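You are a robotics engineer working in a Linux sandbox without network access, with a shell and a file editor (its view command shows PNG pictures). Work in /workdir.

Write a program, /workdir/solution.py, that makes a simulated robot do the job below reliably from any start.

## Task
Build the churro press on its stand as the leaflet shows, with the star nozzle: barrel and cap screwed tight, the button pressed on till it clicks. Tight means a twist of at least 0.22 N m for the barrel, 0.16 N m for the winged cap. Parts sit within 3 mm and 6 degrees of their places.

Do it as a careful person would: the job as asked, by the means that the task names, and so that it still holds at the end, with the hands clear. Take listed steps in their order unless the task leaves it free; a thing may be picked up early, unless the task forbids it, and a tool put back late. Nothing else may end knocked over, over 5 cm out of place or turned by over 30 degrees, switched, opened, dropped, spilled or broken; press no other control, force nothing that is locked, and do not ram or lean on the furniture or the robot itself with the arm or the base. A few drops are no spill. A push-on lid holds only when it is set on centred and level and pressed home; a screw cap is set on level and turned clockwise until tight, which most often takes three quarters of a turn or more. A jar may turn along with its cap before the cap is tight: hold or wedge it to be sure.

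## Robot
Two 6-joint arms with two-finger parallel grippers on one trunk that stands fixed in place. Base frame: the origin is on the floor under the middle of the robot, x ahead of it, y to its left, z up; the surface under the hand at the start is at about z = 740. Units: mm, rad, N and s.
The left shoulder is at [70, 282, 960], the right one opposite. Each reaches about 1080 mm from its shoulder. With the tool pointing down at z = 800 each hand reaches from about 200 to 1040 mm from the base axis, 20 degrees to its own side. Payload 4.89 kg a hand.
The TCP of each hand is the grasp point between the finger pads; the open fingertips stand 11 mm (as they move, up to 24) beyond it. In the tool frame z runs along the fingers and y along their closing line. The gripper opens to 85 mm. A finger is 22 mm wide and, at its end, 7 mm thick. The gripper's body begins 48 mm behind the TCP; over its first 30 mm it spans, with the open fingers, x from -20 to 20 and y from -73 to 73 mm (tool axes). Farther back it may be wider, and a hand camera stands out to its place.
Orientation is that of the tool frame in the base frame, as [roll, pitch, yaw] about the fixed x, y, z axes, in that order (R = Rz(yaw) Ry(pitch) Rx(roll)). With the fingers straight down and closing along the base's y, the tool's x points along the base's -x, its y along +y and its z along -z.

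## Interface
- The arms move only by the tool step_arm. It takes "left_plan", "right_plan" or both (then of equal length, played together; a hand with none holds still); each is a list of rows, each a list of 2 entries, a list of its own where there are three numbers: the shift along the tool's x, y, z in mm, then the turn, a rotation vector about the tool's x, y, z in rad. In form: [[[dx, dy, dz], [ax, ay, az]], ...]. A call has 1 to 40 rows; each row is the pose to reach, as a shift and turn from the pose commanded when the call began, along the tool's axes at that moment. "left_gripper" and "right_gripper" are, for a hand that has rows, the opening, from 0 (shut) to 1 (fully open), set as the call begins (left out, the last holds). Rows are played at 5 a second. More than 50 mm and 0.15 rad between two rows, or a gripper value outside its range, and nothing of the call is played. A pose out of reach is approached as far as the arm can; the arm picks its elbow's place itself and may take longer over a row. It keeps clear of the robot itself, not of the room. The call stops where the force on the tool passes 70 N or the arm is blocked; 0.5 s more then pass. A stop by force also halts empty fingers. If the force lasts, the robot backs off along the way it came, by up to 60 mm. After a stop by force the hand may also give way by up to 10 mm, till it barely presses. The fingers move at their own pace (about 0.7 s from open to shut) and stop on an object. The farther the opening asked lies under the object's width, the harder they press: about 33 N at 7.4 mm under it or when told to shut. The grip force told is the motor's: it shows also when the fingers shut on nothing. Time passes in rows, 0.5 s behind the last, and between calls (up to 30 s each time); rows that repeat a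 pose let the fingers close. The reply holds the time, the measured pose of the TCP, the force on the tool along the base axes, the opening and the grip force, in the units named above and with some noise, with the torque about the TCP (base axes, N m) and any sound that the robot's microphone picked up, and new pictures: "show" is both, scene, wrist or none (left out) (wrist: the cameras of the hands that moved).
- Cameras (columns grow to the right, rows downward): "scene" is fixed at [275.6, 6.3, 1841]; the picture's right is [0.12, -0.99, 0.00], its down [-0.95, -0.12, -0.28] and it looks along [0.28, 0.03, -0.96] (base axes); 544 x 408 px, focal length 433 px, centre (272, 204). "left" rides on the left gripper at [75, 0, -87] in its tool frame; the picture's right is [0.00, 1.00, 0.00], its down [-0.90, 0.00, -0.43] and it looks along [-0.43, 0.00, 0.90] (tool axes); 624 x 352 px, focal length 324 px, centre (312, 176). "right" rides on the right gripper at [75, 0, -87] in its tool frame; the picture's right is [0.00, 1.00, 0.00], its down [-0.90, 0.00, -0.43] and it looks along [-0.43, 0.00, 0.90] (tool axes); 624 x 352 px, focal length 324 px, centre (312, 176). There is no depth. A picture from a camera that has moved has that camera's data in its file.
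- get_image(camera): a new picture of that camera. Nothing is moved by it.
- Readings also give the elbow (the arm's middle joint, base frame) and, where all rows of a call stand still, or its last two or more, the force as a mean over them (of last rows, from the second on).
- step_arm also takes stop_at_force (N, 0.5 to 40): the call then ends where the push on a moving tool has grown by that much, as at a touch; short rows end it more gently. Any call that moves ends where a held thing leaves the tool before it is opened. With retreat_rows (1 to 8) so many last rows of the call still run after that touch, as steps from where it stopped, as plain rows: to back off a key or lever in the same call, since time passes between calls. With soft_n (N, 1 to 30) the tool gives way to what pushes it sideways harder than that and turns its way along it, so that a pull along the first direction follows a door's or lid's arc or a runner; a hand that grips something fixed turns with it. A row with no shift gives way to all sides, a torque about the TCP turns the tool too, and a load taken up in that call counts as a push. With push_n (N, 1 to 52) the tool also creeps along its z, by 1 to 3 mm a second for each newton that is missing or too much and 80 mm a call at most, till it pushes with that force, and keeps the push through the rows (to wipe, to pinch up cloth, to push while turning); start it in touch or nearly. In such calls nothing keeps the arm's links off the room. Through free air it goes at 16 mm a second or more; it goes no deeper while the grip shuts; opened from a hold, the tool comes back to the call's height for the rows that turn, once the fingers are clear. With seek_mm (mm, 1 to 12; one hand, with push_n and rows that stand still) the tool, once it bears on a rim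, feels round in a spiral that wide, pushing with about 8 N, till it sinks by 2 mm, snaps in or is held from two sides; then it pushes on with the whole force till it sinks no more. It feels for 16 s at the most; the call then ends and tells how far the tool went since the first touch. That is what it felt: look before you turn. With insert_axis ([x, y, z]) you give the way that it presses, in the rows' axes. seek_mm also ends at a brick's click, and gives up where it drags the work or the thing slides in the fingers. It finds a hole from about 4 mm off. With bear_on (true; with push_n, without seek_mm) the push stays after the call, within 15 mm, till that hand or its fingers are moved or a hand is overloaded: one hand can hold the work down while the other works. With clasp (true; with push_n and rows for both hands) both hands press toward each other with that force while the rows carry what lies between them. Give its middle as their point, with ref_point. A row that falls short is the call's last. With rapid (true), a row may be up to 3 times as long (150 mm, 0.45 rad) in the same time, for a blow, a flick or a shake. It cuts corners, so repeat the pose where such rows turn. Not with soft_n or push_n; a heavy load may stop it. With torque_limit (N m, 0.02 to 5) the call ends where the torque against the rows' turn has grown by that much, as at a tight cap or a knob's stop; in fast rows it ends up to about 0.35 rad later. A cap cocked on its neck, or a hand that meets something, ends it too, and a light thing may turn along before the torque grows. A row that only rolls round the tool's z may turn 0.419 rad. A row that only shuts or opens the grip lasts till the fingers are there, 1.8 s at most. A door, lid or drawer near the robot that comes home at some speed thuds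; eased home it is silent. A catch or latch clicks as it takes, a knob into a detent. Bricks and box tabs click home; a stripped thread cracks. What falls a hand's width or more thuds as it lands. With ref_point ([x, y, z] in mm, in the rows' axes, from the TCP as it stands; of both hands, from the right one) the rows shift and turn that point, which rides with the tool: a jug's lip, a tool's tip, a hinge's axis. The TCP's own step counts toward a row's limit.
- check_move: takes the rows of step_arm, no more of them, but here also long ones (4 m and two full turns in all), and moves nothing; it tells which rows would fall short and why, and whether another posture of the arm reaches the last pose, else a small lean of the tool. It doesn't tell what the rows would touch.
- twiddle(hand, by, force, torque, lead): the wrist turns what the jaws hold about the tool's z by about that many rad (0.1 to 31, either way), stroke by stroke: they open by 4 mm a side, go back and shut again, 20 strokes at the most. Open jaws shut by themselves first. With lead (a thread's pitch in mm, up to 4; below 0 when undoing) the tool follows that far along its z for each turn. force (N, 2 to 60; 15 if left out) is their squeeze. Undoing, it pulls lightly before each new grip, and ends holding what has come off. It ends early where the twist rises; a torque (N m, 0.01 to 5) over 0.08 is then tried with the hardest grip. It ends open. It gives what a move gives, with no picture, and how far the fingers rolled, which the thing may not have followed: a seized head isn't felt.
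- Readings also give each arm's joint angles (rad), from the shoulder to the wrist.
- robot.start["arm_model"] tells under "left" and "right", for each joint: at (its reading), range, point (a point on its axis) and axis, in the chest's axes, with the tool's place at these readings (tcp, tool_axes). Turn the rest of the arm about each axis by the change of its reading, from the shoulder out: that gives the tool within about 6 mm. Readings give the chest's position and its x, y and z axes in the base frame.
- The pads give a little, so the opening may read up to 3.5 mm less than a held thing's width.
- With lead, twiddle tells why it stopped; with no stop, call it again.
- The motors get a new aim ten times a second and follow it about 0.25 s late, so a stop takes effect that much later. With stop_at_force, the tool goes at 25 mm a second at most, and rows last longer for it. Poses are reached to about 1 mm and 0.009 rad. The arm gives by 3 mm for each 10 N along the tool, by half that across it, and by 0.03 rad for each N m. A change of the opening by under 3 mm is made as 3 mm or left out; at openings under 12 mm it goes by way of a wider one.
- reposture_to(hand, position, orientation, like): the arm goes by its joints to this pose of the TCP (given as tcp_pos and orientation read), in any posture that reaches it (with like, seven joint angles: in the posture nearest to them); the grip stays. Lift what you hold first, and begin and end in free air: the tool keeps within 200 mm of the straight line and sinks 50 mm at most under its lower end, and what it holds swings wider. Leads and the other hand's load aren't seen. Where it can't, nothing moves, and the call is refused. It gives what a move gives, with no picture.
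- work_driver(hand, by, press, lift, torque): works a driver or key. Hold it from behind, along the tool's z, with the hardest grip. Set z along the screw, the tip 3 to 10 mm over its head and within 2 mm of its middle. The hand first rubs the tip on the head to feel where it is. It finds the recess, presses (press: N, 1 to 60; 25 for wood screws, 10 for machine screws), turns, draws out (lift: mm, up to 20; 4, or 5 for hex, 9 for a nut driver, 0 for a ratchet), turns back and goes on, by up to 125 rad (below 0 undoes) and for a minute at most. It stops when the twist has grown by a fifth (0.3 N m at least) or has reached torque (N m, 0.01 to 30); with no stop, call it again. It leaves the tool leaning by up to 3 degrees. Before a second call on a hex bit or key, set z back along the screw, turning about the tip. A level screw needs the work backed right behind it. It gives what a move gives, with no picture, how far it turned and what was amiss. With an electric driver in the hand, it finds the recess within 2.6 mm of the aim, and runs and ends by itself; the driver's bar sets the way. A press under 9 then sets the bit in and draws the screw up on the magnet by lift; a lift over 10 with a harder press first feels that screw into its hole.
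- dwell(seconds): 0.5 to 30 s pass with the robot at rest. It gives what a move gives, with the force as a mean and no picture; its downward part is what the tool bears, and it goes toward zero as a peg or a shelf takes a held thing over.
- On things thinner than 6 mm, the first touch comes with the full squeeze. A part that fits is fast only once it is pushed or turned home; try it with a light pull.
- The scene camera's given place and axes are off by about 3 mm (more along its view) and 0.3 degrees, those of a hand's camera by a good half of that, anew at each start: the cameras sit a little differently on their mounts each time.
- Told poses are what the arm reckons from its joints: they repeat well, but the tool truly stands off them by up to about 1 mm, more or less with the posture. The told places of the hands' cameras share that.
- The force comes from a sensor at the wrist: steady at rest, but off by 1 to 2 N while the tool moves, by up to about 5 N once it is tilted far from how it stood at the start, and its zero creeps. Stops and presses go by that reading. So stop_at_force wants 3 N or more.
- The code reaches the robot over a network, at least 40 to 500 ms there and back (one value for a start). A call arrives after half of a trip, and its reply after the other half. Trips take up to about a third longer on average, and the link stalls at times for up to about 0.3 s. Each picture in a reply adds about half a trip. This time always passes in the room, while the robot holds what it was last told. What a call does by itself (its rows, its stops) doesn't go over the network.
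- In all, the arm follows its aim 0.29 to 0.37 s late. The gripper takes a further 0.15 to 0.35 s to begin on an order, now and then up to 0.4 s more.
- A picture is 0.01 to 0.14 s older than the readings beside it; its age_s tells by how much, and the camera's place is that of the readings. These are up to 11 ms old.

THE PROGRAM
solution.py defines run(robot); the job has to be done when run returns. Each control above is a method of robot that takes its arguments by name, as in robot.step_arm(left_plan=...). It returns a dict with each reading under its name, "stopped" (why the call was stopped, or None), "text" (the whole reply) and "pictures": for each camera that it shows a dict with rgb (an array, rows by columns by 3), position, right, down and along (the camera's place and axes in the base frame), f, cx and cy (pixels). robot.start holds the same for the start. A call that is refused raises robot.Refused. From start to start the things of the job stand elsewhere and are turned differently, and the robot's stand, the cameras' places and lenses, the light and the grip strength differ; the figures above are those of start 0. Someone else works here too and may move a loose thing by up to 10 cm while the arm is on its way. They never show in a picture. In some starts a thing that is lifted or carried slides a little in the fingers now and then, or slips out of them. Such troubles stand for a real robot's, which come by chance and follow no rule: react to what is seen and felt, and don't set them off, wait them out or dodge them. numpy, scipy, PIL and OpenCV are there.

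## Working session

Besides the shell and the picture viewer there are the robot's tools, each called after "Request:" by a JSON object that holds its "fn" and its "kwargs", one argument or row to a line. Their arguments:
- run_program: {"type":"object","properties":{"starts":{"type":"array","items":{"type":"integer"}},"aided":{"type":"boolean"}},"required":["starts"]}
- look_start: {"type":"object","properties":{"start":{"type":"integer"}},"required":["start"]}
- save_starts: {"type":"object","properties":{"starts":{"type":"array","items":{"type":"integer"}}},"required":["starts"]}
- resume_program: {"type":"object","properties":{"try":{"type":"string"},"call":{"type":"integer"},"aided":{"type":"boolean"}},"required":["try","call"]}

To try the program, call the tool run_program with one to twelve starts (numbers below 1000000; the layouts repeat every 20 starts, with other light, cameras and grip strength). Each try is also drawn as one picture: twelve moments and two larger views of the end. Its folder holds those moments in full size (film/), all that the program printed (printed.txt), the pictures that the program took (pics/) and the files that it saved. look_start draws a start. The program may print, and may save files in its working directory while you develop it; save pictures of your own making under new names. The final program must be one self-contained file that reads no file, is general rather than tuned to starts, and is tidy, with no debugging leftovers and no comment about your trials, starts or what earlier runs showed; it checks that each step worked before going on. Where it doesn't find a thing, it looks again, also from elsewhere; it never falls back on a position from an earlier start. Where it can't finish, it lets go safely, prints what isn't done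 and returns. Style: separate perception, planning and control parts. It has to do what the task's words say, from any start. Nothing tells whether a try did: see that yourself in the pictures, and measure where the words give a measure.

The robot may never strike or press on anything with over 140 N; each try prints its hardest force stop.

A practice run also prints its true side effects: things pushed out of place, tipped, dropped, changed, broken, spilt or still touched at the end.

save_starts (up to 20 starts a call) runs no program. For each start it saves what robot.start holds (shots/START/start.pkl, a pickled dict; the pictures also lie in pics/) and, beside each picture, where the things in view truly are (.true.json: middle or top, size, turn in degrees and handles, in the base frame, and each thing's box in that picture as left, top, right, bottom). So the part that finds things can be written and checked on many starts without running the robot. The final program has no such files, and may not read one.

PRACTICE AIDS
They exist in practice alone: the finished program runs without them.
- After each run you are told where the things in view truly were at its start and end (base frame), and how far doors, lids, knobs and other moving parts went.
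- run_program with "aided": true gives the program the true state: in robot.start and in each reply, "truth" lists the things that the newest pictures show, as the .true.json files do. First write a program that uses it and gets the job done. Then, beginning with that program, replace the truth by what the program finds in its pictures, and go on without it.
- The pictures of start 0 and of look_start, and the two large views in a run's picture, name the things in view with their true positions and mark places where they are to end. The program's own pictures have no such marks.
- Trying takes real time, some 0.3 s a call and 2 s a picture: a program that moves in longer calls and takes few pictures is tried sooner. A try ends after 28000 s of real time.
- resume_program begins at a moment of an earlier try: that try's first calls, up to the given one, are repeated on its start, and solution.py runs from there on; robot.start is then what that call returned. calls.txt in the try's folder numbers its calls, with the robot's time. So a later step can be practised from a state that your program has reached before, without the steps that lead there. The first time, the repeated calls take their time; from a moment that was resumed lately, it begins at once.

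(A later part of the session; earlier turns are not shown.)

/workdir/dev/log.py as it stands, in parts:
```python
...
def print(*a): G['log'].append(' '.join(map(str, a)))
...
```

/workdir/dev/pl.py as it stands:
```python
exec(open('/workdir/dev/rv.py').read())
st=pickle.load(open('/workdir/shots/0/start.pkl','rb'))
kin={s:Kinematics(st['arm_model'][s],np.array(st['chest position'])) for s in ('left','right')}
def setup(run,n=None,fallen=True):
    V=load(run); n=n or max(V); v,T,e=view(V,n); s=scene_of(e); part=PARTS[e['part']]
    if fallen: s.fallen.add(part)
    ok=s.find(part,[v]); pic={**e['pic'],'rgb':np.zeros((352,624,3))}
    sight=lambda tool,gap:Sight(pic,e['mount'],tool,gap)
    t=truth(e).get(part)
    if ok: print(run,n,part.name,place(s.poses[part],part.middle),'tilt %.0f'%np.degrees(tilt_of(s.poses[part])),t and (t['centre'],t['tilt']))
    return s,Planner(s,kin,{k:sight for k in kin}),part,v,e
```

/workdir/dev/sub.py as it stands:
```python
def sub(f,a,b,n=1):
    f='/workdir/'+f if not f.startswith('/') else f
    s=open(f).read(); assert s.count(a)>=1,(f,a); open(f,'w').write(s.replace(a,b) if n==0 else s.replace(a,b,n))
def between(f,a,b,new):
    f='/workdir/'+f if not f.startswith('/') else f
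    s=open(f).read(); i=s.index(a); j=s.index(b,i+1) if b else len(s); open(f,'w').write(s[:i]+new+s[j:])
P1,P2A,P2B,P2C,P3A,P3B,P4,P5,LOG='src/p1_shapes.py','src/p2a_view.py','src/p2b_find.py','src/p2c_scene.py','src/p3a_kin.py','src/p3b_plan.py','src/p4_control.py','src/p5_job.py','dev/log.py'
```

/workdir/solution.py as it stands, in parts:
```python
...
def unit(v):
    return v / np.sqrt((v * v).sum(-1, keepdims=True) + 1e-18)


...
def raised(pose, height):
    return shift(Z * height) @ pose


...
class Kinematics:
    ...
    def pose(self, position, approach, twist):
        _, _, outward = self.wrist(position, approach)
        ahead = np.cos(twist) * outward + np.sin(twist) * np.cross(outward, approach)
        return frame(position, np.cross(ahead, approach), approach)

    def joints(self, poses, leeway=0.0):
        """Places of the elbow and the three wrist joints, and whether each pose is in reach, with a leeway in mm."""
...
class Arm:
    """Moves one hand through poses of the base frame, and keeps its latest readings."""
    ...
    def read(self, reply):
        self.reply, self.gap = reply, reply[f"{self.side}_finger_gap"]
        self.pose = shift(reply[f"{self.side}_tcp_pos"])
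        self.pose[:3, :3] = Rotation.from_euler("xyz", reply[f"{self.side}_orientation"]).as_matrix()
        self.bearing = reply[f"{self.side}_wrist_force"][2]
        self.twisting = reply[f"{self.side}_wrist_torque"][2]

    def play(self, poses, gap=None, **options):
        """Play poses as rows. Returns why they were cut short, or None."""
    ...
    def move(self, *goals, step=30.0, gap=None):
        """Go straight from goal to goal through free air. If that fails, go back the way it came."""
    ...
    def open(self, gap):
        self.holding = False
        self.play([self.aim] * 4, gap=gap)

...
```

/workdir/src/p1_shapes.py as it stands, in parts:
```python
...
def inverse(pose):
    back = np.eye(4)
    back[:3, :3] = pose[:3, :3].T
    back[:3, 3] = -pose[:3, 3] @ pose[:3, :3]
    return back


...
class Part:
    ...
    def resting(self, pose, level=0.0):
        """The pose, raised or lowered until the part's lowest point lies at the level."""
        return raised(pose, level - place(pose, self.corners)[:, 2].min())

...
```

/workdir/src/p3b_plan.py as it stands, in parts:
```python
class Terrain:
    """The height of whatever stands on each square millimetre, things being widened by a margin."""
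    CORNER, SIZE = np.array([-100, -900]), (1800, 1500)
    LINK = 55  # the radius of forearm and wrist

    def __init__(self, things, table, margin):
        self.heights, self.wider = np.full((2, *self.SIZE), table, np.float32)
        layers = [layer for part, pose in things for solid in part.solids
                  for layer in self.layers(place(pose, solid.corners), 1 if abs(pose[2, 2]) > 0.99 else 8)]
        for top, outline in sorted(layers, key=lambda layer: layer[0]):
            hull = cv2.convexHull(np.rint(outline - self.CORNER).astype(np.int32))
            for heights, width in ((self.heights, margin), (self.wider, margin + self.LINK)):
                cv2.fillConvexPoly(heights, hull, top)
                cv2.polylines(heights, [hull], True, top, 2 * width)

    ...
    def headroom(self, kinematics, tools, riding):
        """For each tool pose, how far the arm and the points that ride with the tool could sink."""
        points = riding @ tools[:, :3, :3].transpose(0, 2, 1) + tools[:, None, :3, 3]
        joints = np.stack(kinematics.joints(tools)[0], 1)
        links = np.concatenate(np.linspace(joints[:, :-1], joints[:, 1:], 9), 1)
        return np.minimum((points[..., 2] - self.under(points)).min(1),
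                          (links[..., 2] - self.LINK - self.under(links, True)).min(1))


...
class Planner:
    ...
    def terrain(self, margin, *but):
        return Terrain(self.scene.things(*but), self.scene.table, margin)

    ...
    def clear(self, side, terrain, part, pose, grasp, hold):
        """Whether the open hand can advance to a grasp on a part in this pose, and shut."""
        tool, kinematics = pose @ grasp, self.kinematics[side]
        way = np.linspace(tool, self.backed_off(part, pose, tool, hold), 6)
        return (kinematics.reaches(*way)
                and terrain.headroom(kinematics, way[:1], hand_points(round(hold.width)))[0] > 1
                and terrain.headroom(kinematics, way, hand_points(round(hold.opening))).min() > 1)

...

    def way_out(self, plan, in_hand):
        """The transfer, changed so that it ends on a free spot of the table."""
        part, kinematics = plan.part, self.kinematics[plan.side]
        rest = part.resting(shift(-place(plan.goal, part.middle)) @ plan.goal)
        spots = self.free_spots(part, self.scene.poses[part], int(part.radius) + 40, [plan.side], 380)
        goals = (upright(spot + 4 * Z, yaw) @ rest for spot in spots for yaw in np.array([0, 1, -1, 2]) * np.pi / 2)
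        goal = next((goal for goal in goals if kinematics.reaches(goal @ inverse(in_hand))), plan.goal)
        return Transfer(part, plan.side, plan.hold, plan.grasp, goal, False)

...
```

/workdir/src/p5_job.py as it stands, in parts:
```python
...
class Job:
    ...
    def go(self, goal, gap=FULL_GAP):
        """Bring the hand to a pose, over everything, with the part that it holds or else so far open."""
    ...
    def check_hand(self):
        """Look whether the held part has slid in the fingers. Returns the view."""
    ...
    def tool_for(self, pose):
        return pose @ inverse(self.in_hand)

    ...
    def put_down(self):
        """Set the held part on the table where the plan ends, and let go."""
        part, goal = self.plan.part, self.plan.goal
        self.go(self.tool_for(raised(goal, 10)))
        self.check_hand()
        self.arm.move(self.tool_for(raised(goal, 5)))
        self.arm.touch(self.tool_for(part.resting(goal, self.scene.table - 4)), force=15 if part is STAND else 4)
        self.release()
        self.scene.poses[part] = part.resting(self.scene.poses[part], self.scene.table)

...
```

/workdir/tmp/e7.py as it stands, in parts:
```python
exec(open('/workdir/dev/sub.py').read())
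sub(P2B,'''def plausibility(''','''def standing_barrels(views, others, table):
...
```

Request:
{"fn": "resume_program", "kwargs": {
  "try": "053_start127",
  "call": 437,
  "aided": true
}}

```text
start 127: the program ran to its end; ended at 1048 s after 20 calls; force stops 0; side effects: none; picture: runs/055_start127/film.png
truly, at the start (base frame, mm): churro press stand middle [698.0, 120.0, 753.0], turned 176.0 degrees; nozzle ring middle [368.0, 263.0, 754.0], turned 96.0 degrees; star nozzle middle [575.0, 238.0, 745.0], turned -73.0 degrees; white seal middle [546.0, 368.0, 754.0], turned -121.0 degrees; plunger middle [567.0, -26.0, 837.0], turned 73.0 degrees; wooden handle middle [516.0, 84.0, 748.0], turned -49.0 degrees; barrel middle [416.0, -242.0, 764.0], turned -153.0 degrees; winged cap middle [736.0, -99.0, 749.0], turned 139.0 degrees; black button middle [484.0, -71.0, 748.0], turned 101.0 degrees; seal rest middle [546.0, 368.0, 746.0], turned -121.0 degrees; round nozzle middle [670.0, 310.0, 745.0], turned -90.0 degrees; square nozzle middle [750.0, 355.0, 745.0], turned -90.0 degrees
truly, at the end (base frame, mm): churro press stand middle [698.0, 120.0, 753.0], turned 176.0 degrees; nozzle ring middle [698.0, 120.0, 770.0], turned 56.0 degrees; star nozzle middle [698.0, 120.0, 765.0], turned -78.0 degrees; white seal middle [697.0, 121.0, 773.0], turned -139.0 degrees; plunger middle [567.0, -26.0, 837.0], turned 73.0 degrees; wooden handle middle [516.0, 84.0, 748.0], turned -49.0 degrees; barrel middle [403.0, -251.0, 805.0], turned -12.0 degrees; winged cap middle [736.0, -99.0, 749.0], turned 139.0 degrees; black button middle [484.0, -71.0, 748.0], turned 101.0 degrees; seal rest middle [546.0, 368.0, 746.0], turned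 -121.0 degrees; round nozzle middle [670.0, 310.0, 745.0], turned -90.0 degrees
0 [np.float64(590.6), np.float64(590.6), np.float64(598.8)] 591.2 None []
1 [np.float64(590.6), np.float64(590.6), np.float64(598.8)] 591.2 None []
2 [np.float64(590.5), np.float64(590.5), np.float64(598.7)] 589.9 None []
3 [np.float64(590.5), np.float64(590.5), np.float64(599.0)] 590.5 None []
4 [np.float64(590.4), np.float64(590.4), np.float64(599.1)] 590.3 None []
5 [np.float64(590.5), np.float64(590.5), np.float64(599.3)] 590.3 None []
6 [np.float64(588.6), np.float64(588.6), np.float64(598.7)] 588.1 None []
7 [np.float64(588.7), np.float64(588.7), np.float64(598.8)] 588.1 None []
8 [np.float64(588.7), np.float64(588.7), np.float64(598.8)] 588.1 None []
9 [np.float64(588.7), np.float64(588.7), np.float64(598.8)] 588.1 None []
10 [np.float64(588.7), np.float64(588.7), np.float64(598.8)] 588.1 None []
11 [np.float64(588.7), np.float64(588.7), np.float64(598.8)] 588.1 None []
12 [np.float64(588.7), np.float64(588.7), np.float64(598.8)] 588.1 None []
13 [np.float64(588.7), np.float64(588.7), np.float64(598.8)] 588.1 None []
14 [np.float64(588.7), np.float64(588.7), np.float64(598.8)] 588.1 None []
15 [np.float64(588.7), np.float64(588.7), np.float64(598.8)] 588.1 None []
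16 [np.float64(588.7), np.float64(588.7), np.float64(598.8)] 588.1 None []
17 [np.float64(588.7), np.float64(588.7), np.float64(598.8)] 588.1 None []
18 [np.float64(588.7), np.float64(588.7), np.float64(598.8)] 588.1 None []
19 [np.float64(588.7), np.float64(588.7), np.float64(598.8)] 588.1 None []
```

```bash
cd /workdir; cat > tmp/t10.py <<'E'
exec(open('/workdir/dev/pl.py').read())
open('/workdir/tmp/exp.py','w').write(f'''
def run(robot):
    class R:
        start = {{'arm_model': {st['arm_model']!r}, **robot.start, 'pictures': {{'right': dict(position=[0,0,0], down=[0,1,0], along=[0,0,1])}}}}
        def __getattr__(s, k): return getattr(robot, k)
    a = Arm(R(), 'right'); K = a.kinematics
    a.move(K.pose(np.array([600, -200, 1080.]), -Z, 2.6), K.pose(np.array([644, -80, 1050.]), unit(np.array([.7, .68, -.12])), 2.6))
    a.move(raised(a.aim, 85 + 740 - K.joints(a.pose[None])[0][1][0][2]))
    for k in range(30):
        stop = a.play([raised(a.aim, -2)] * 2)
        q = np.array(a.reply['right_joint angles'])
        out = k, a.pose[2, 3], [float(round(j[0][2] - 740, 1)) for j in a.kinematics.joints(a.pose[None])[0][1:]], round(220 + 425 * np.cos(q[1]) + 392 * np.cos(q[1] + q[3]), 1), stop, [l for l in a.reply['text'].split('\\n') if 'hardest' in l]
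        if k % 4 == 0: print(*out)
        if stop or 'hardest' in a.reply['text']: break
    print(*out)
''')
E
python3 tmp/t10.py; cat src/p*.py tmp/exp.py > solution.py
```

```text
(no output)
```

Request:
{"fn": "resume_program", "kwargs": {
  "try": "053_start124",
  "call": 1,
  "aided": true
}}

```text
start 124: the program ran to its end; ended at 29 s after 12 calls; force stops 0; side effects: none; picture: runs/056_start124/film.png
truly, at the start (base frame, mm): churro press stand middle [834.0, 42.0, 753.0], turned -22.0 degrees; nozzle ring middle [543.0, 258.0, 754.0], turned -80.0 degrees; star nozzle middle [650.0, 232.0, 745.0], turned -80.0 degrees; white seal middle [680.0, 423.0, 754.0], turned -122.0 degrees; plunger middle [648.0, 129.0, 837.0], turned -106.0 degrees; wooden handle middle [726.0, -193.0, 748.0], turned -103.0 degrees; barrel middle [569.0, -195.0, 764.0], turned 105.0 degrees; winged cap middle [547.0, 25.0, 749.0], turned -21.0 degrees; black button middle [490.0, 164.0, 748.0], turned 112.0 degrees; round nozzle middle [670.0, 310.0, 745.0], turned -90.0 degrees; square nozzle middle [750.0, 355.0, 745.0], turned -90.0 degrees; seal rest middle [680.0, 423.0, 746.0], turned -122.0 degrees; leaflet middle [930.0, 418.0, 873.0], turned -82.0 degrees
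truly, at the end (base frame, mm): churro press stand middle [834.0, 42.0, 753.0], turned -22.0 degrees; nozzle ring middle [543.0, 258.0, 754.0], turned -80.0 degrees; star nozzle middle [650.0, 232.0, 745.0], turned -80.0 degrees; white seal middle [680.0, 423.0, 754.0], turned -122.0 degrees; plunger middle [648.0, 129.0, 837.0], turned -106.0 degrees; wooden handle middle [726.0, -193.0, 748.0], turned -103.0 degrees; barrel middle [569.0, -195.0, 764.0], turned 105.0 degrees; winged cap middle [547.0, 25.0, 749.0], turned -21.0 degrees; black button middle [490.0, 164.0, 748.0], turned 112.0 degrees; round nozzle middle [670.0, 310.0, 745.0], turned -90.0 degrees; seal rest middle [680.0, 423.0, 746.0], turned -122.0 degrees; square nozzle middle [750.0, 355.0, 745.0], turned -90.0 degrees; leaflet middle [930.0, 418.0, 873.0], turned -82.0 degrees
0 892.8 [82.6, 82.6, 181.5] 82.3 None []
4 884.6 [74.4, 74.4, 173.3] 74.1 None []
8 879.5 [68.4, 68.4, 167.3] 67.9 None ['hardest press of base, trunk or arm so far: 32 N']
8 879.5 [68.4, 68.4, 167.3] 67.9 None ['hardest press of base, trunk or arm so far: 32 N']
```

```bash
cd /workdir; cat > tmp/e8.py <<'E'
exec(open('/workdir/dev/sub.py').read())
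sub(P3B,'''    LINK = 55  # the radius of forearm and wrist
''','''    BESIDE, BELOW = 58, 80  # the room that forearm and wrist need round their middle lines
''')
sub(P3B,'margin + self.LINK','margin + self.BESIDE')
sub(P3B,'- self.LINK -','- self.BELOW -')
sub(P3B,'''    def way_out(self''','''    def landing(self, plan, in_hand):
        """Where to let a part go on the table. If it has slid too far for the plan, the hand keeps its planned lean."""
        if self.clear(plan.side, self.terrain(1, plan.part), plan.part, plan.goal, inverse(in_hand), plan.hold):
            return plan.goal
        return plan.part.resting(plan.goal @ plan.grasp @ in_hand, self.scene.table + 4)

    def way_out(self''')
sub(P5,'''        part, goal = self.plan.part, self.plan.goal
        self.go(self.tool_for(raised(goal, 10)))
        self.check_hand()
''','''        self.go(self.tool_for(raised(self.planner.landing(self.plan, self.in_hand), 10)))
        self.check_hand()
        part, goal = self.plan.part, self.planner.landing(self.plan, self.in_hand)
''')
E
python3 tmp/e8.py; cat dev/mc.py; (timeout 3000 python3 dev/mc.py fallen 14 > tmp/mc4.txt 2>&1 &) ; timeout 560 python3 dev/mc.py plain 20 2>&1 | cut -c1-220
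```

```text
# mc.py MODE N [parts]: offline Monte-Carlo of planning. MODE: plain | moved | fallen
exec(open('/workdir/dev/rv.py').read())
import os,collections
st=pickle.load(open('/workdir/shots/0/start.pkl','rb'))
kin={s:Kinematics(st['arm_model'][s],np.array(st['chest position'])) for s in ('left','right')}
if not os.path.exists('/workdir/tmp/layouts.pkl'):
    LY={}
    for d in sorted(glob.glob('/workdir/runs/0[23]*')):
        k=int(d.split('start')[-1])%20
        try: V=pickle.load(open(d+'/views.pkl','rb'))
        except Exception: continue
        es=[e for e in (V or {}).values() if all(p.name in e['things'] for p in PRESS) and len(e['built'])==1]
        if es: LY[k]=es[0]['things']
    pickle.dump(LY,open('/workdir/tmp/layouts.pkl','wb'))
LY=pickle.load(open('/workdir/tmp/layouts.pkl','rb'))
def fresh(k):
    s=Scene(); s.poses={PARTS[n]:q.copy() for n,q in LY[k].items()}; pl=Planner(s,kin,None)
    if not pl.builders(s.poses[STAND][:3,3]):
        p=pl.stand_move(STAND,s.poses[STAND]); s.poses[STAND]=STAND.resting(p.goal,740)
    return s,pl
def upto(s,part):
    for p in PRESS[1:PRESS.index(part)]: s.poses[p]=s.seat(p); s.built.append(p)
def chain(s,pl,part):
    out=[];t=time.process_time()
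    for _ in range(6):
        pose=s.poses[part]; p=pl.move_for(part,pose)
        if p is None: out.append('NONE'); break
        leans=[np.degrees(np.arccos(np.clip(-(q@p.grasp)[2,2],-1,1))) for q in (pose,p.goal)]
        tool=pose@p.grasp; load=(part,inverse(p.grasp))
        r=pl.route(p.side,raised(tool,14),raised(p.goal,s.top()+22-p.goal[2,3] if p.into_press else 10)@p.grasp,p.hold.width,load)
        r2=pl.route(p.side,pl.lookout(p.side,place(pose,part.middle)),pl.backed_off(part,pose,tool,p.hold),p.hold.opening)
        out.append(p.side[0]+('F' if p.into_press else '%.0f(%.0f/%.0f)'%(np.degrees(tilt_of(p.goal)),*leans))+('' if r else 'NOROUTE')+('' if r2 else 'NOWAYIN'))
        if p.into_press: break
        s.poses[part]=part.resting(p.goal if tilt_of(p.goal)>1.4 else upright(p.goal[:3,3],yaw_of(p.goal)),740)
    else: out.append('LOOP')
    return out,time.process_time()-t
def scatter(s,part,rng,rest,centre,far):
    for _ in range(200):
        a=rng.uniform(0,7); r=far*rng.uniform(0.2,1)
        pose=turn(Z*rng.uniform(0,7))@rest@turn(Z*(0 if part.period else rng.uniform(0,7))); pose=shift(centre+r*np.array([np.cos(a),np.sin(a),0])-place(pose,part.middle))@pose
        pose=part.resting(pose,740); pts=place(pose,np.vstack([part.corners,part.skin]))
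        if pts[:,0].min()>330 and min(o.distance(place(inverse(q),pts)).min() for o,q in s.things(part))>GAP and min(part.distance(place(inverse(pose),place(q,o.corners))).min() for o,q in s.things(part))>GAP: return pose
    return s.poses[part]
GAP=float(os.environ.get('GAP',3))
if __name__=='__main__' and len(sys.argv)>1:
    mode,N=sys.argv[1],int(sys.argv[2]); names=sys.argv[3:]
    parts=[p for p in PRESS[1:] if not names or p.name.split()[-1] in names]
    for part in parts:
      for ri,rest in enumerate(part.rests if mode=='fallen' else [None]):
        C=collections.Counter();T=[];bad=[]
        for n in range(N):
            k=n%20; rng=np.random.default_rng(n); s,pl=fresh(k); upto(s,part); mid=place(s.poses[part],part.middle)
            if mode=='moved': q=s.poses[part].copy(); q[:3,3]=0; s.poses[part]=scatter(s,part,rng,q,mid,100)
            if mode=='fallen': u=rng.uniform(); s.poses[part]=scatter(s,part,rng,rest,mid*u+(1-u)*s.poses[STAND][:3,3],100)
            c,t=chain(s,pl,part); T.append(t); key=' '.join(c)
            if 'NO' in key or 'LOOP' in key: bad.append(f'{n}:{key}')
            else: C[' '.join(x[1:] for x in c)]+=1
        print(part.name,'' if rest is None else round(np.degrees(tilt_of(rest))),f't{np.mean(T):.1f}/{max(T):.0f}',C.most_common(4),'BAD',len(bad),bad[:5],flush=True)
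nozzle ring  t0.2/0 [('F', 20)] BAD 0 []
star nozzle  t0.4/4 [('F', 19), ('0(0/0) F', 1)] BAD 0 []
seal  t0.3/1 [('F', 19), ('0(0/0) F', 1)] BAD 0 []
barrel  t1.6/3 [('0(45/45) F', 16), ('0(47/45) F', 3), ('90(0/0) 0(30/60) F', 1)] BAD 0 []
plunger  t0.4/3 [('F', 19), ('0(15/15) F', 1)] BAD 0 []
winged cap  t0.3/1 [('F', 16), ('0(15/15) F', 2), ('0(0/0) F', 2)] BAD 0 []
wooden handle  t0.2/1 [('F', 19), ('0(0/0) F', 1)] BAD 0 []
button  t0.6/6 [('F', 18), ('90(45/45) 0(45/45) F', 1), ('0(0/0) F', 1)] BAD 0 []
```

```bash
cd /workdir; tail -30 tmp/mc4.txt; echo ----; tail -30 tmp/mc3.txt; ps aux | grep mc.py | head -3
```

```text
nozzle ring 0 t0.2/0 [('F', 14)] BAD 0 []
nozzle ring 180 t3.2/6 [('90(45/45) 0(45/45) F', 7), ('90(45/45) 0(30/60) F', 2), ('180(0/0) 90(45/45) 0(45/45) F', 2), ('90(30/60) 0(45/45) F', 1)] BAD 0 []
nozzle ring 90 t0.9/2 [('0(45/45) F', 9), ('0(30/60) F', 2), ('90(0/0) 0(30/60) F', 2), ('90(0/0) 0(45/45) F', 1)] BAD 0 []
star nozzle 0 t0.8/4 [('F', 11), ('0(0/0) F', 2), ('0(15/15) F', 1)] BAD 0 []
star nozzle 90 t2.3/6 [('0(45/45) F', 10), ('90(0/0) 0(45/45) F', 2), ('0(47/45) F', 1), ('90(0/0) 0(47/45) F', 1)] BAD 0 []
seal 0 t0.3/1 [('F', 13), ('0(0/0) F', 1)] BAD 0 []
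barrel 0 t0.3/2 [('F', 13), ('0(45/45) F', 1)] BAD 0 []
----
nozzle ring 0 t0.3/0 [('F', 14)] BAD 0 []
nozzle ring 180 t5.0/9 [('90(45/45) 0(45/45) F', 7), ('180(0/0) 90(45/45) 0(45/45) F', 3), ('90(45/45) 0(30/60) F', 2), ('90(30/60) 0(45/45) F', 1)] BAD 0 []
nozzle ring 90 t1.1/3 [('0(45/45) F', 9), ('0(30/60) F', 2), ('90(0/0) 0(30/60) F', 2), ('90(0/0) 0(45/45) F', 1)] BAD 0 []
star nozzle 0 t1.0/5 [('F', 11), ('0(0/0) F', 3)] BAD 0 []
star nozzle 90 t2.1/5 [('0(45/45) F', 10), ('0(47/45) F', 3), ('90(0/0) 0(45/45) F', 1)] BAD 0 []
seal 0 t0.4/2 [('F', 13), ('0(0/0) F', 1)] BAD 0 []
barrel 0 t0.6/3 [('F', 13), ('0(45/45) F', 1)] BAD 0 []
/workdir/src/p1_shapes.py:308: RuntimeWarning: invalid value encountered in sqrt
  return np.sqrt(57.15 ** 2 - (gap / 2 - 4.9) ** 2) - 32.5
barrel 90 t2.1/5 [('0(45/45) F', 7), ('0(46/45) F', 2), ('0(30/60) F', 1), ('90(11/11) 0(46/45) F', 1)] BAD 1 ['13:NONE']
barrel 180 t13.4/34 [('90(45/45) 0(45/45) F', 7), ('90(30/60) 0(45/45) F', 2), ('180(0/0) 90(30/60) 0(45/45) F', 1), ('180(0/0) 90(30/60) 0(30/60) F', 1)] BAD 0 []
plunger 0 t0.6/1 [('F', 14)] BAD 0 []
plunger 95 t2.1/4 [('0(50/45) F', 8), ('0(51/45) F', 3), ('0(36/60) F', 1), ('95(9/9) 0(50/45) F', 1)] BAD 0 []
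winged cap 0 t0.4/1 [('F', 11), ('0(0/0) F', 2), ('0(15/15) F', 1)] BAD 0 []
winged cap 180 t3.9/16 [('60(60/60) F', 5), ('60(60/66) F', 4), ('60(45/75) F', 2), ('180(0/0) 60(45/75) F', 2)] BAD 0 []
winged cap 90 t0.8/1 [('55(0/35) F', 14)] BAD 0 []
wooden handle 0 t0.4/1 [('F', 10), ('0(15/15) F', 2), ('0(0/0) F', 2)] BAD 0 []
wooden handle 90 t1.2/4 [('42(0/48) F', 11), ('42(15/50) F', 2), ('90(30/30) 42(0/48) F', 1)] BAD 0 []
button 0 t0.8/3 [('F', 10), ('0(15/15) F', 4)] BAD 0 []
button 180 t12.5/31 [('90(45/45) 0(45/45) F', 4), ('90(45/45) 0(30/60) F', 3), ('90(45/45) 0(31/60) F', 2), ('180(0/0) 90(45/46) 0(31/60) F', 1)] BAD 0 []
button 90 t2.8/9 [('0(45/45) F', 4), ('0(30/60) F', 3), ('0(31/60) F', 2), ('90(6/6) 0(31/60) F', 1)] BAD 0 []
agent    12042  0.0  0.0   7696  3244 ?        S    10:52   0:00 timeout 3000 python3 dev/mc.py fallen 14
agent    12070  0.0  0.0   4320  2684 ?        S    10:54   0:00 grep mc.py
```

```bash
cd /workdir; wc -l src/*; cat src/p3b_plan.py
```

```text
   344 src/p1_shapes.py
   212 src/p2a_view.py
   186 src/p2b_find.py
   214 src/p2c_scene.py
    86 src/p3a_kin.py
   382 src/p3b_plan.py
   129 src/p4_control.py
   386 src/p5_job.py
  1939 total


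class Terrain:
    """The height of whatever stands on each square millimetre, things being widened by a margin."""
    CORNER, SIZE = np.array([-100, -900]), (1800, 1500)
    BESIDE, BELOW = 58, 80  # the room that forearm and wrist need round their middle lines

    def __init__(self, things, table, margin):
        self.heights, self.wider = np.full((2, *self.SIZE), table, np.float32)
        layers = [layer for part, pose in things for solid in part.solids
                  for layer in self.layers(place(pose, solid.corners), 1 if abs(pose[2, 2]) > 0.99 else 8)]
        for top, outline in sorted(layers, key=lambda layer: layer[0]):
            hull = cv2.convexHull(np.rint(outline - self.CORNER).astype(np.int32))
            for heights, width in ((self.heights, margin), (self.wider, margin + self.BESIDE)):
                cv2.fillConvexPoly(heights, hull, top)
                cv2.polylines(heights, [hull], True, top, 2 * width)

    @staticmethod
    def layers(corners, count):
        """A convex body as level slabs, each a top height and the outline of all above its floor."""
        levels = np.linspace(corners[:, 2].min() - 1e-3, corners[:, 2].max(), count + 1)
        for floor, top in zip(levels, levels[1:]):
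            above, below = corners[corners[:, 2] > floor], corners[corners[:, 2] <= floor][:, None]
            cuts = above + (below - above) * ((above[:, 2] - floor) / (above[:, 2] - below[..., 2]))[..., None]
            yield float(top), np.vstack([above, cuts.reshape(-1, 3)])[:, :2]

    def level_off(self, level):
        """Take all that is lower than a level, or barely higher, for a floor at that level."""
        self.heights[self.heights < level + 3] = level
        return self

    def under(self, points, wider=False):
        x, y = np.moveaxis(np.rint(points[..., :2] - self.CORNER).astype(int), -1, 0)
        return (self.wider if wider else self.heights)[y.clip(0, self.SIZE[0] - 1), x.clip(0, self.SIZE[1] - 1)]

    def headroom(self, kinematics, tools, riding):
        """For each tool pose, how far the arm and the points that ride with the tool could sink."""
        points = riding @ tools[:, :3, :3].transpose(0, 2, 1) + tools[:, None, :3, 3]
        joints = np.stack(kinematics.joints(tools)[0], 1)
        links = np.concatenate(np.linspace(joints[:, :-1], joints[:, 1:], 9), 1)
        return np.minimum((points[..., 2] - self.under(points)).min(1),
                          (links[..., 2] - self.BELOW - self.under(links, True)).min(1))


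def piece_skin(corners, spacing=8.0):
    """Points over the surface of a piece of the hand."""
    box = corners[[0, 1, 3, 2, 4, 5, 7, 6]].reshape(2, 2, 2, 3)
    counts = [int(np.linalg.norm(np.diff(box, axis=k), axis=-1).max() / spacing) + 2 for k in range(3)]
    shares = np.array(list(product(*(np.linspace(0, 1, count) for count in counts))))
    shares = shares[((shares == 0) | (shares == 1)).any(1)]
    return np.einsum("ni,nj,nk,ijkd->nd", *(np.column_stack([1 - s, s]) for s in shares.T), box)


@lru_cache(maxsize=None)
def hand_points(gap):
    """Points over the whole hand, up to the wrist, in the tool frame."""
    shaft = [Round(45, z, z + 1).rim(0, 36)[0] for z in range(-190, -99, 10)]
    return np.vstack([*map(piece_skin, finger_pieces(gap) + body_pieces()), *shaft])


def riding_points(gap, load=None):
    """Points over the hand and its load, which is a part and that part's pose in the tool frame."""
    loaded = [place(load[1], points) for points in (load[0].corners, load[0].skin)] if load else []
    return np.vstack([hand_points(round(gap)), *loaded])


@dataclass(frozen=True)
class Hold:
    """A way for the pads to close on a part. Its angles are in degrees."""
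    width: float  # of the part between the pads
    spot: tuple  # the point of the part that comes midway between them
    bite: float  # how far the fingertips go beyond that spot
    swing: float = 180  # how far the hand may be turned about the closing line
    step: float = 15  # between the directions in which the pads may close
    phase: float = 0  # of the first of those directions, from the part's y
    by_faces: bool = False  # whether they close along the part's axis instead of across it
    play: float = 14  # by which the fingers are opened more than the width
    lean: float = 62  # how far the hand may be off the upright
    roll: float = 17  # how far the closing line may be off level
    give: float = 4.5  # how far the fingers may close beyond the width

    @property
    def opening(self):
        return min(self.width + self.play, FULL_GAP)

    @lru_cache(maxsize=None)
    def grasps(self, part):
        """The tool poses, in the part's frame, that give this hold and that the open hand can advance to."""
        spot = shift(self.spot) @ turn(-X * np.pi / 2 * self.by_faces)
        tip = turn(Y * np.pi) @ shift(Z * (self.bite - fingertip(self.width)))
        swings = [swing for swing in range(-180, 180, 15) if abs(swing) <= self.swing]
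        grasps = [turn(Z * spin * DEG) @ spot @ turn(Y * swing * DEG) @ tip
                  for spin in np.arange(self.phase, self.phase + 360, self.step) for swing in swings]
        swept = np.vstack([hand_points(round(self.opening - 2)) + Z * ahead for ahead in (0.9, -7, -15)])
        return np.array([grasp for grasp in grasps if part.distance(place(grasp, swept)).min() > 0])


# The hold by which each part is set into the press, and the height over its seat at which the
# hand's way down ends: on the start of a thread or of the catch, or with the fingers on the ring.
FITTING = {
    RING: (Hold(56, (0, 0, 20), 7, swing=0, step=60, phase=30), 0),
    STAR: (Hold(46, (0, 0, 10), 8.7, swing=0), 22.7),
    SEAL: (Hold(8.8, (0, 18.3, 5), 4, swing=0, play=7.2), 13),
    BARREL: (Hold(47, (0, 0, 105), 10, swing=0), 7.5),
    PLUNGER: (Hold(12, (0, 0, 144), 10, swing=15, play=24), 0),
    CAP: (Hold(55, (0, 0, 15), 8, swing=0, step=180), 6),
    HANDLE: (Hold(23.6, (0, 0, 11), 8, swing=0, step=180), 0),
    BUTTON: (Hold(24, (0, 0, 12), 8, swing=0), 1.5)}
# The holds by which a part is brought nearer or turned the right way up, the best first.
HANDLING = {
    STAND: [Hold(70.3, (0, 0, z), bite, swing, step=60, phase=30) for z, bite, swing in ((26, 7, 0), (27, 5, 30))],
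    RING: [Hold(56, (0, 0, 16), 7, step=60, phase=30), Hold(64.7, (0, 0, 14), 5, step=60),
           Hold(56, (0, 0, 24), 7, step=60, phase=30)],
    STAR: [Hold(46, (0, 0, z), bite) for z, bite in ((9, 7), (9, 4), (10, 2))],
    SEAL: [Hold(8.8, (0, 18.3, 5), bite, swing, play=7.2, roll=30) for bite, swing in ((4, 15), (2.5, 45))],
    BARREL: [Hold(47, (0, 0, z), 11) for z in (85, 45, 105)],
    PLUNGER: [Hold(12, (0, 0, z), bite, play=24) for z, bite in ((70, 3), (110, 5), (144, 10), (40, 5))],
    CAP: [*(Hold(55, (0, 0, z), 5, step=180, phase=phase, lean=77, roll=35) for z in (14, 5) for phase in (0, -30, 30)),
          Hold(17.7, (0, 27.5, 8.85), 14, swing=30, step=180, by_faces=True, roll=50)],
    HANDLE: [Hold(23.6, (0, 0, 11), 8, step=180, roll=35),
             *(Hold(23.6, (x, 0, 14), 4, step=180, play=8, roll=35) for x in (0, -35, 35)),
             *(Hold(15.8, (x, 11.8, 7.9), 9, swing=45, step=180, by_faces=True, play=10, roll=55)
               for x in (0, -35, 35))],
    BUTTON: [Hold(24, (0, 0, 12), 3), Hold(24, (0, 0, 4), 3)]}
# The turns from upright at which a flat part can be let go on the table to tip over upright.
TIPPING = {CAP: [X * 55 * DEG, Y * 60 * DEG], HANDLE: [X * 42 * DEG]}


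@dataclass
class Transfer:
    """A plan to take a part with one arm and to bring it to a pose."""
    part: Part
    side: str
    hold: Hold
    grasp: np.ndarray
    goal: np.ndarray
    into_press: bool
    mishaps: int = 0


class Planner:
    """Chooses arms, grasps, free spots and paths from what the scene holds."""
    CRUISE = 290.0  # height of an empty hand's TCP over the table
    HOVER = 22.0

    def __init__(self, scene, kinematics, sights):
        """For each arm: its kinematics, and what gives its camera's sight at a tool pose and opening."""
        self.scene, self.kinematics, self.sights = scene, kinematics, sights
        self.failed = []  # the tool poses in which it went wrong to take a part

    def terrain(self, margin, *but):
        return Terrain(self.scene.things(*but), self.scene.table, margin)

    def station(self, x, y, heading):
        """A pose high over the table, the camera looking down and along the heading."""
        return upright([x, y, self.scene.table + 360], heading) @ turn(Y * np.pi)

    def lookout(self, side, point):
        """A pose, at cruising height or higher, from which the camera looks down at a point."""
        kinematics, z = self.kinematics[side], max(self.scene.table + self.CRUISE, point[2] + 160)
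        outward = np.arctan2(*(point - kinematics.base)[1::-1])
        poses = np.array([upright([*point[:2], z], outward + aside * DEG) @ shift(-X * back) @ turn(Y * np.pi)
                          for back in range(105, 900, 20) for aside in (0, 90, -90)])
        return poses[np.argmax(kinematics.joints(poses)[1] & (poses[:, 0, 3] > 200))]

    def nearest_arm(self, point):
        return min(self.kinematics, key=lambda side: np.linalg.norm(self.kinematics[side].base - point))

    def serves(self, side, point, height):
        kinematics = self.kinematics[side]
        return kinematics.reaches(kinematics.pose(np.array([*point[:2], self.scene.table + height]), -Z, 0.0))

    def builders(self, point):
        """The arms that can work on a press that stands at a point."""
        return [side for side in self.kinematics if self.serves(side, point, 300)]

    def route(self, side, start, goal, gap, load=None, margins=(35, 15, 4)):
        """Poses from start to goal, or None. An empty hand goes far only high up; a load is kept low."""
        kinematics, table, riding = self.kinematics[side], self.scene.table, riding_points(gap, load)
        terrain = self.terrain(margins[0], load and load[0])
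        shunned = np.array([pose[:2, 3] for part, pose in self.scene.things() if part in BYSTANDERS] or [[0, 0]])

        def over_everything(detour, floor):
            """The path by way of a detour, as high as the things under it and the floor demand."""
            via = shift(detour) @ kinematics.blend(start, goal, 0.5)
            path = np.array([start, *kinematics.between(start, via, 25), *kinematics.between(via, goal, 25)])
            need = path[:, 2, 3] - terrain.headroom(kinematics, path, riding) + (14 if load else 20)
            need[[0, -1]] = np.maximum(need[[0, -1]], (start[2, 3], goal[2, 3]))
            need = ndimage.maximum_filter1d(np.maximum(need, floor), 3)
            path[:, 2, 3] = np.minimum(np.maximum.accumulate(need), np.maximum.accumulate(need[::-1])[::-1])
            return path

        def risk(path):
            """The length of a path, weighed by how far a load would fall and by what it might hit."""
            near = np.linalg.norm(path[1:, None, :2, 3] - shunned, axis=2).min(1) < 80
            lengths = np.linalg.norm(np.diff(path[:, :3, 3], axis=0), axis=1)
            return lengths @ (1 + (path[1:, 2, 3] - table) / 40 + 4 * near)

        detours = [np.zeros(3)] + [place(turn(Z * k * np.pi / 4), X * far) for far in (80, 160) for k in range(8)]
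        low = load or np.linalg.norm(goal[:2, 3] - start[:2, 3]) < 130
        floors = [table] if low else table + self.CRUISE - np.arange(0, 300, 40)
        paths = (over_everything(detour, floor) for floor in floors for detour in detours)
        paths = (path for path in paths if kinematics.joints(path, 5)[1].all())
        path = min(paths, key=risk, default=None) if load else next(paths, None)
        if path is not None:
            return [*path, goal]
        return self.route(side, start, goal, gap, load, margins[1:]) if margins[1:] else None

    def backed_off(self, part, pose, tool, hold):
        """The tool pose, drawn back along its axis until the open fingertips are clear above or behind the part."""
        corners = place(pose, part.corners) - place(tool, Z * fingertip(hold.opening))
        above = (corners[:, 2].max() + self.HOVER) / max(-tool[2, 2], 0.1)
        behind = self.HOVER - (corners @ tool[:3, 2]).min()
        return tool @ shift(-Z * max(min(above, behind), self.HOVER))

    def clear(self, side, terrain, part, pose, grasp, hold):
        """Whether the open hand can advance to a grasp on a part in this pose, and shut."""
        tool, kinematics = pose @ grasp, self.kinematics[side]
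        way = np.linspace(tool, self.backed_off(part, pose, tool, hold), 6)
        return (kinematics.reaches(*way)
                and terrain.headroom(kinematics, way[:1], hand_points(round(hold.width)))[0] > 1
                and terrain.headroom(kinematics, way, hand_points(round(hold.opening))).min() > 1)

    def vantage(self, side, spots, wanted, gap=FULL_GAP, load=None):
        """Of some tool poses, raised where they need it, the one that shows the wanted parts best.

        The nearer that it is to the first, the better.
        """
        kinematics, spots, held = self.kinematics[side], np.array(spots), load and load[0]
        headroom = self.terrain(6, held).headroom(kinematics, spots, riding_points(gap, load))
        spots[:, 2, 3] += np.maximum(8 - headroom, 0)

        def merit(spot):
            sight, hiding = self.sights[side](spot, gap), [(held, spot @ load[1])] if load else []
            worth = [sight.worth(p, self.scene.poses[p], self.scene.things(p, held) + hiding) for p in wanted]
            return np.mean(worth) - np.linalg.norm(spot[:3, 3] - spots[0, :3, 3]) / 400

        return max(spots[kinematics.joints(spots)[1]], key=merit, default=spots[0])

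    def viewpoint(self, side, part, tool, hold):
        """A pose over a grasp, where the hand can open wide and see the part from close by."""
        kinematics, spots = self.kinematics[side], [self.backed_off(part, self.scene.poses[part], tool, hold)]
        if tool[2, 2] > -0.99:
            above = raised(tool, spots[0][2, 3] - tool[2, 3])
            spots += [above, kinematics.pose(above[:3, 3], -Z, kinematics.twist(tool))]
        return self.vantage(side, [spot @ shift(-Z * more) for spot in spots for more in (0, 30, 60, 100)], [part])

    def beside(self, side, tool, gap, load):
        """A pose near one over the press, from which the camera sees past a held part to the press."""
        across = unit(tool[:3, 1] * [1, 1, 0])
        offsets = product((0, -45, 45, 90, 150), (0, -35, 35, -70, 70))
        spots = [shift(back * np.cross(Z, across) + aside * across) @ tool for back, aside in offsets]
        return self.vantage(side, spots, [STAND, GOES_ON[load[0]]], gap, load)

    def transfers(self, part, pose, holds, goals, into_press=False):
        """For each goal that can be had, the cheapest way to take a part from a pose to it; the cheapest first."""
        goals, options = np.array(goals), []
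        hover = self.scene.top() + self.HOVER - goals[0, 2, 3] if into_press else 40.0
        here = self.terrain(3, part).level_off(place(pose, part.corners)[:, 2].min() - 0.5)
        for side, hold in product(self.builders(goals[0, :3, 3]) if into_press else self.kinematics, holds):
            kinematics, grasps = self.kinematics[side], hold.grasps(part)
            grasps = grasps[np.isfinite(self.strain(kinematics, hold, pose @ grasps))]
            grasps = grasps[[self.clear(side, here, part, pose, grasp, hold) for grasp in grasps]]
            picks, puts = pose @ grasps, goals[:, None] @ grasps
            stages = picks, raised(picks, 40), puts, raised(puts, hover)
            cost = sum(self.strain(kinematics, hold, tools) for tools in stages)
            cost += np.linalg.norm(puts[..., :3, 3] - picks[:, :3, 3], axis=-1) / 60 + 0.2 * holds.index(hold)
            cost += 0.5 * np.abs(kinematics.twist(puts) - kinematics.twist(picks))
            cost += np.linalg.norm(pose[:3, 3] - kinematics.base) / 200 + self.misgivings(picks)
            options += [(cost[g, k], g, side, hold, grasps[k]) for g, k in np.argwhere(np.isfinite(cost))]
        there, had = self.terrain(3, part), set()
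        for _, g, side, hold, grasp in sorted(options, key=lambda option: option[0])[:4000]:
            if g not in had and self.clear(side, there, part, goals[g], grasp, hold):
                had.add(g)
                yield Transfer(part, side, hold, grasp, goals[g], into_press)

    @staticmethod
    def strain(kinematics, hold, tools):
        """How awkward each tool pose is for an arm; infinite where it won't do."""
        reached = kinematics.joints(tools.reshape(-1, 4, 4))[1].reshape(tools.shape[:-2])
        lean, roll = np.arccos(np.clip(-tools[..., 2, 2], -1, 1)), np.abs(tools[..., 2, 1])
        cost = 3 * lean ** 2 + 8 * np.maximum(lean - 0.9, 0) + 2 * roll + 0.02 * kinematics.twist(tools) ** 4
        return np.where(reached & (lean < hold.lean * DEG) & (roll < np.sin(hold.roll * DEG)), cost, np.inf)

    def misgivings(self, tools):
        """The added cost of taking a part with tool poses much like those that went wrong before."""
        return sum(3 * (np.abs((tools - tool) / [0.4, 0.4, 0.4, 15]).max((-2, -1)) < 1) for tool in self.failed)

    def fitting(self, part, pose):
        """A transfer of a part from a pose straight into the press, or None."""
        (hold, entry), seat = FITTING[part], self.scene.seat(part)
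        step = part.period if part in KEYED else 15 * DEG
        goals = [raised(seat, entry + 6) @ turn(Z * yaw) for yaw in np.arange(0, 2 * np.pi - 0.01, step)]
        return next(self.transfers(part, pose, [hold], goals, True), None) if tilt_of(pose) < 50 * DEG else None

    def free_spots(self, part, pose, radius, sides, height, step=20):
        """Spots of the table that have room and that one of the arms serves up to a height, the nearest first."""
        terrain, here = self.terrain(radius, part), place(pose, part.middle)
        offsets = step * (np.argwhere(np.ones((2 * (700 // step) + 1,) * 2)) - 700 // step)
        spots = np.column_stack([here[:2] + offsets, np.full(len(offsets), self.scene.table)])
        spots = spots[(terrain.under(spots) < self.scene.table + 1) & (spots[:, 0] > 380) & (np.abs(spots[:, 1]) < 380)]
        spots = spots[np.argsort(np.linalg.norm(spots - here, axis=1))]
        return (spot for spot in spots if any(self.serves(side, spot, height) for side in sides))

    def relays(self, part, pose, stance):
        """Transfers of a part to free spots of the table, where it is to be tilted as the stance is."""
        spin = np.arctan2(stance[2, 1], stance[2, 0]) - np.arctan2(pose[2, 1], pose[2, 0])
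        stance = stance @ turn(Z * (spin - (wrap(spin, part.period) if part.period else 0)))
        stance = part.resting(shift(-place(stance, part.middle)) @ stance, 4)
        radius = int(np.linalg.norm(place(stance, part.corners)[:, :2], axis=1).max()) + 40
        spots = islice(self.free_spots(part, pose, radius, self.builders(self.scene.poses[STAND][:3, 3]), 380, 50), 40)
        goals, tried = [upright(spot, yaw) @ stance for spot in spots for yaw in np.arange(24) * 15 * DEG], []
        for plan in self.transfers(part, pose, HANDLING[part], goals) if goals else ():
            if not any(np.abs((plan.goal - goal)[:3, 2:] / [0.6, 40]).max() < 1 for goal in tried):
                tried.append(plan.goal)
                yield plan

    def next_move(self, part, pose, most_tilt=np.inf, tries=24):
        """The first of the transfers that bring a part from a pose into the press, or None.

        A part that can't go straight in is put down on the way: nearer, or more nearly upright.
        """
        plan = self.fitting(part, pose)
        if plan:
            return plan
        for stance in sorted([*part.rests, *map(turn, TIPPING.get(part, ()))], key=tilt_of):
            for plan in islice(self.relays(part, pose, stance), tries) if tilt_of(stance) < most_tilt else ():
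                after = plan.goal if tilt_of(stance) > 80 * DEG else upright(plan.goal[:3, 3], yaw_of(plan.goal))
                if self.next_move(part, part.resting(after, self.scene.table), tilt_of(after) - 0.1, 3):
                    return plan
        return None

    def pinch(self, part, pose):
        """A transfer that lifts a part out by whatever of it stands highest, or None."""
        points, terrain, options = place(pose, np.vstack([part.skin, part.corners])), self.terrain(1, part), []
        top, bottom = points[:, 2].max(), points[:, 2].min()
        for side, yaw, bite in product(self.kinematics, np.arange(24) * 15 * DEG, (12, 9, 6, 3.5)):
            upper = place(turn(-Z * yaw), points[points[:, 2] > top - bite])
            (x, y), width = (upper.min(0) + upper.max(0))[:2] / 2, np.ptp(upper[:, 1])
            if width > 70 or top - bite < bottom:
                continue
            hold = Hold(width, (0, 0, 0), bite, give=width - 2.5)
            tool = turn(Z * yaw) @ shift([x, y, top - bite + fingertip(width)]) @ turn(Y * np.pi)
            plan = Transfer(part, side, hold, inverse(pose) @ tool, pose, False)
            if self.clear(side, terrain, part, pose, plan.grasp, hold):
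                strain = self.strain(self.kinematics[side], hold, tool) + self.misgivings(tool)
                options.append((width / 10 - bite / 3 + strain, plan))
        plan = min(options, key=lambda option: option[0], default=(0, None))[1]
        return plan and self.way_out(plan, inverse(plan.grasp))

    def move_for(self, part, pose):
        """The transfer that is to be made next with a part, or None."""
        return self.next_move(part, pose) or self.pinch(part, pose)

    def landing(self, plan, in_hand):
        """Where to let a part go on the table. If it has slid too far for the plan, the hand keeps its planned lean."""
        if self.clear(plan.side, self.terrain(1, plan.part), plan.part, plan.goal, inverse(in_hand), plan.hold):
            return plan.goal
        return plan.part.resting(plan.goal @ plan.grasp @ in_hand, self.scene.table + 4)

    def way_out(self, plan, in_hand):
        """The transfer, changed so that it ends on a free spot of the table."""
        part, kinematics = plan.part, self.kinematics[plan.side]
        rest = part.resting(shift(-place(plan.goal, part.middle)) @ plan.goal)
        spots = self.free_spots(part, self.scene.poses[part], int(part.radius) + 40, [plan.side], 380)
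        goals = (upright(spot + 4 * Z, yaw) @ rest for spot in spots for yaw in np.array([0, 1, -1, 2]) * np.pi / 2)
        goal = next((goal for goal in goals if kinematics.reaches(goal @ inverse(in_hand))), plan.goal)
        return Transfer(part, plan.side, plan.hold, plan.grasp, goal, False)

    def stand_move(self, stand, pose):
        """A transfer of the stand, unturned, to the nearest spot where the press can be built, or None."""
        spots = islice(self.free_spots(stand, pose, 85, self.kinematics, 325), 40)
        goals = [upright(spot + 2 * Z, yaw_of(pose)) for spot in spots]
        return next(self.transfers(stand, pose, HANDLING[stand], goals), None) if goals else None

    def room_to_turn(self, side, part, tool, sense):
        """How far a hand can turn about a part on the press, anticlockwise (1) or clockwise (-1)."""
        kinematics, axis = self.kinematics[side], self.scene.seat(part)[:3, 3]
        tools = np.array([nudged(tool, np.r_[0, 0, 0, Z * sense * k * 5 * DEG], axis) for k in range(1, 72)])
        riding = hand_points(round(FITTING[part][0].opening))
        headroom = self.terrain(10, part, *self.scene.built).headroom(kinematics, tools, riding)
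        return 5 * DEG * np.argmin(np.append(kinematics.joints(tools)[1] & (headroom > 10), False))
```

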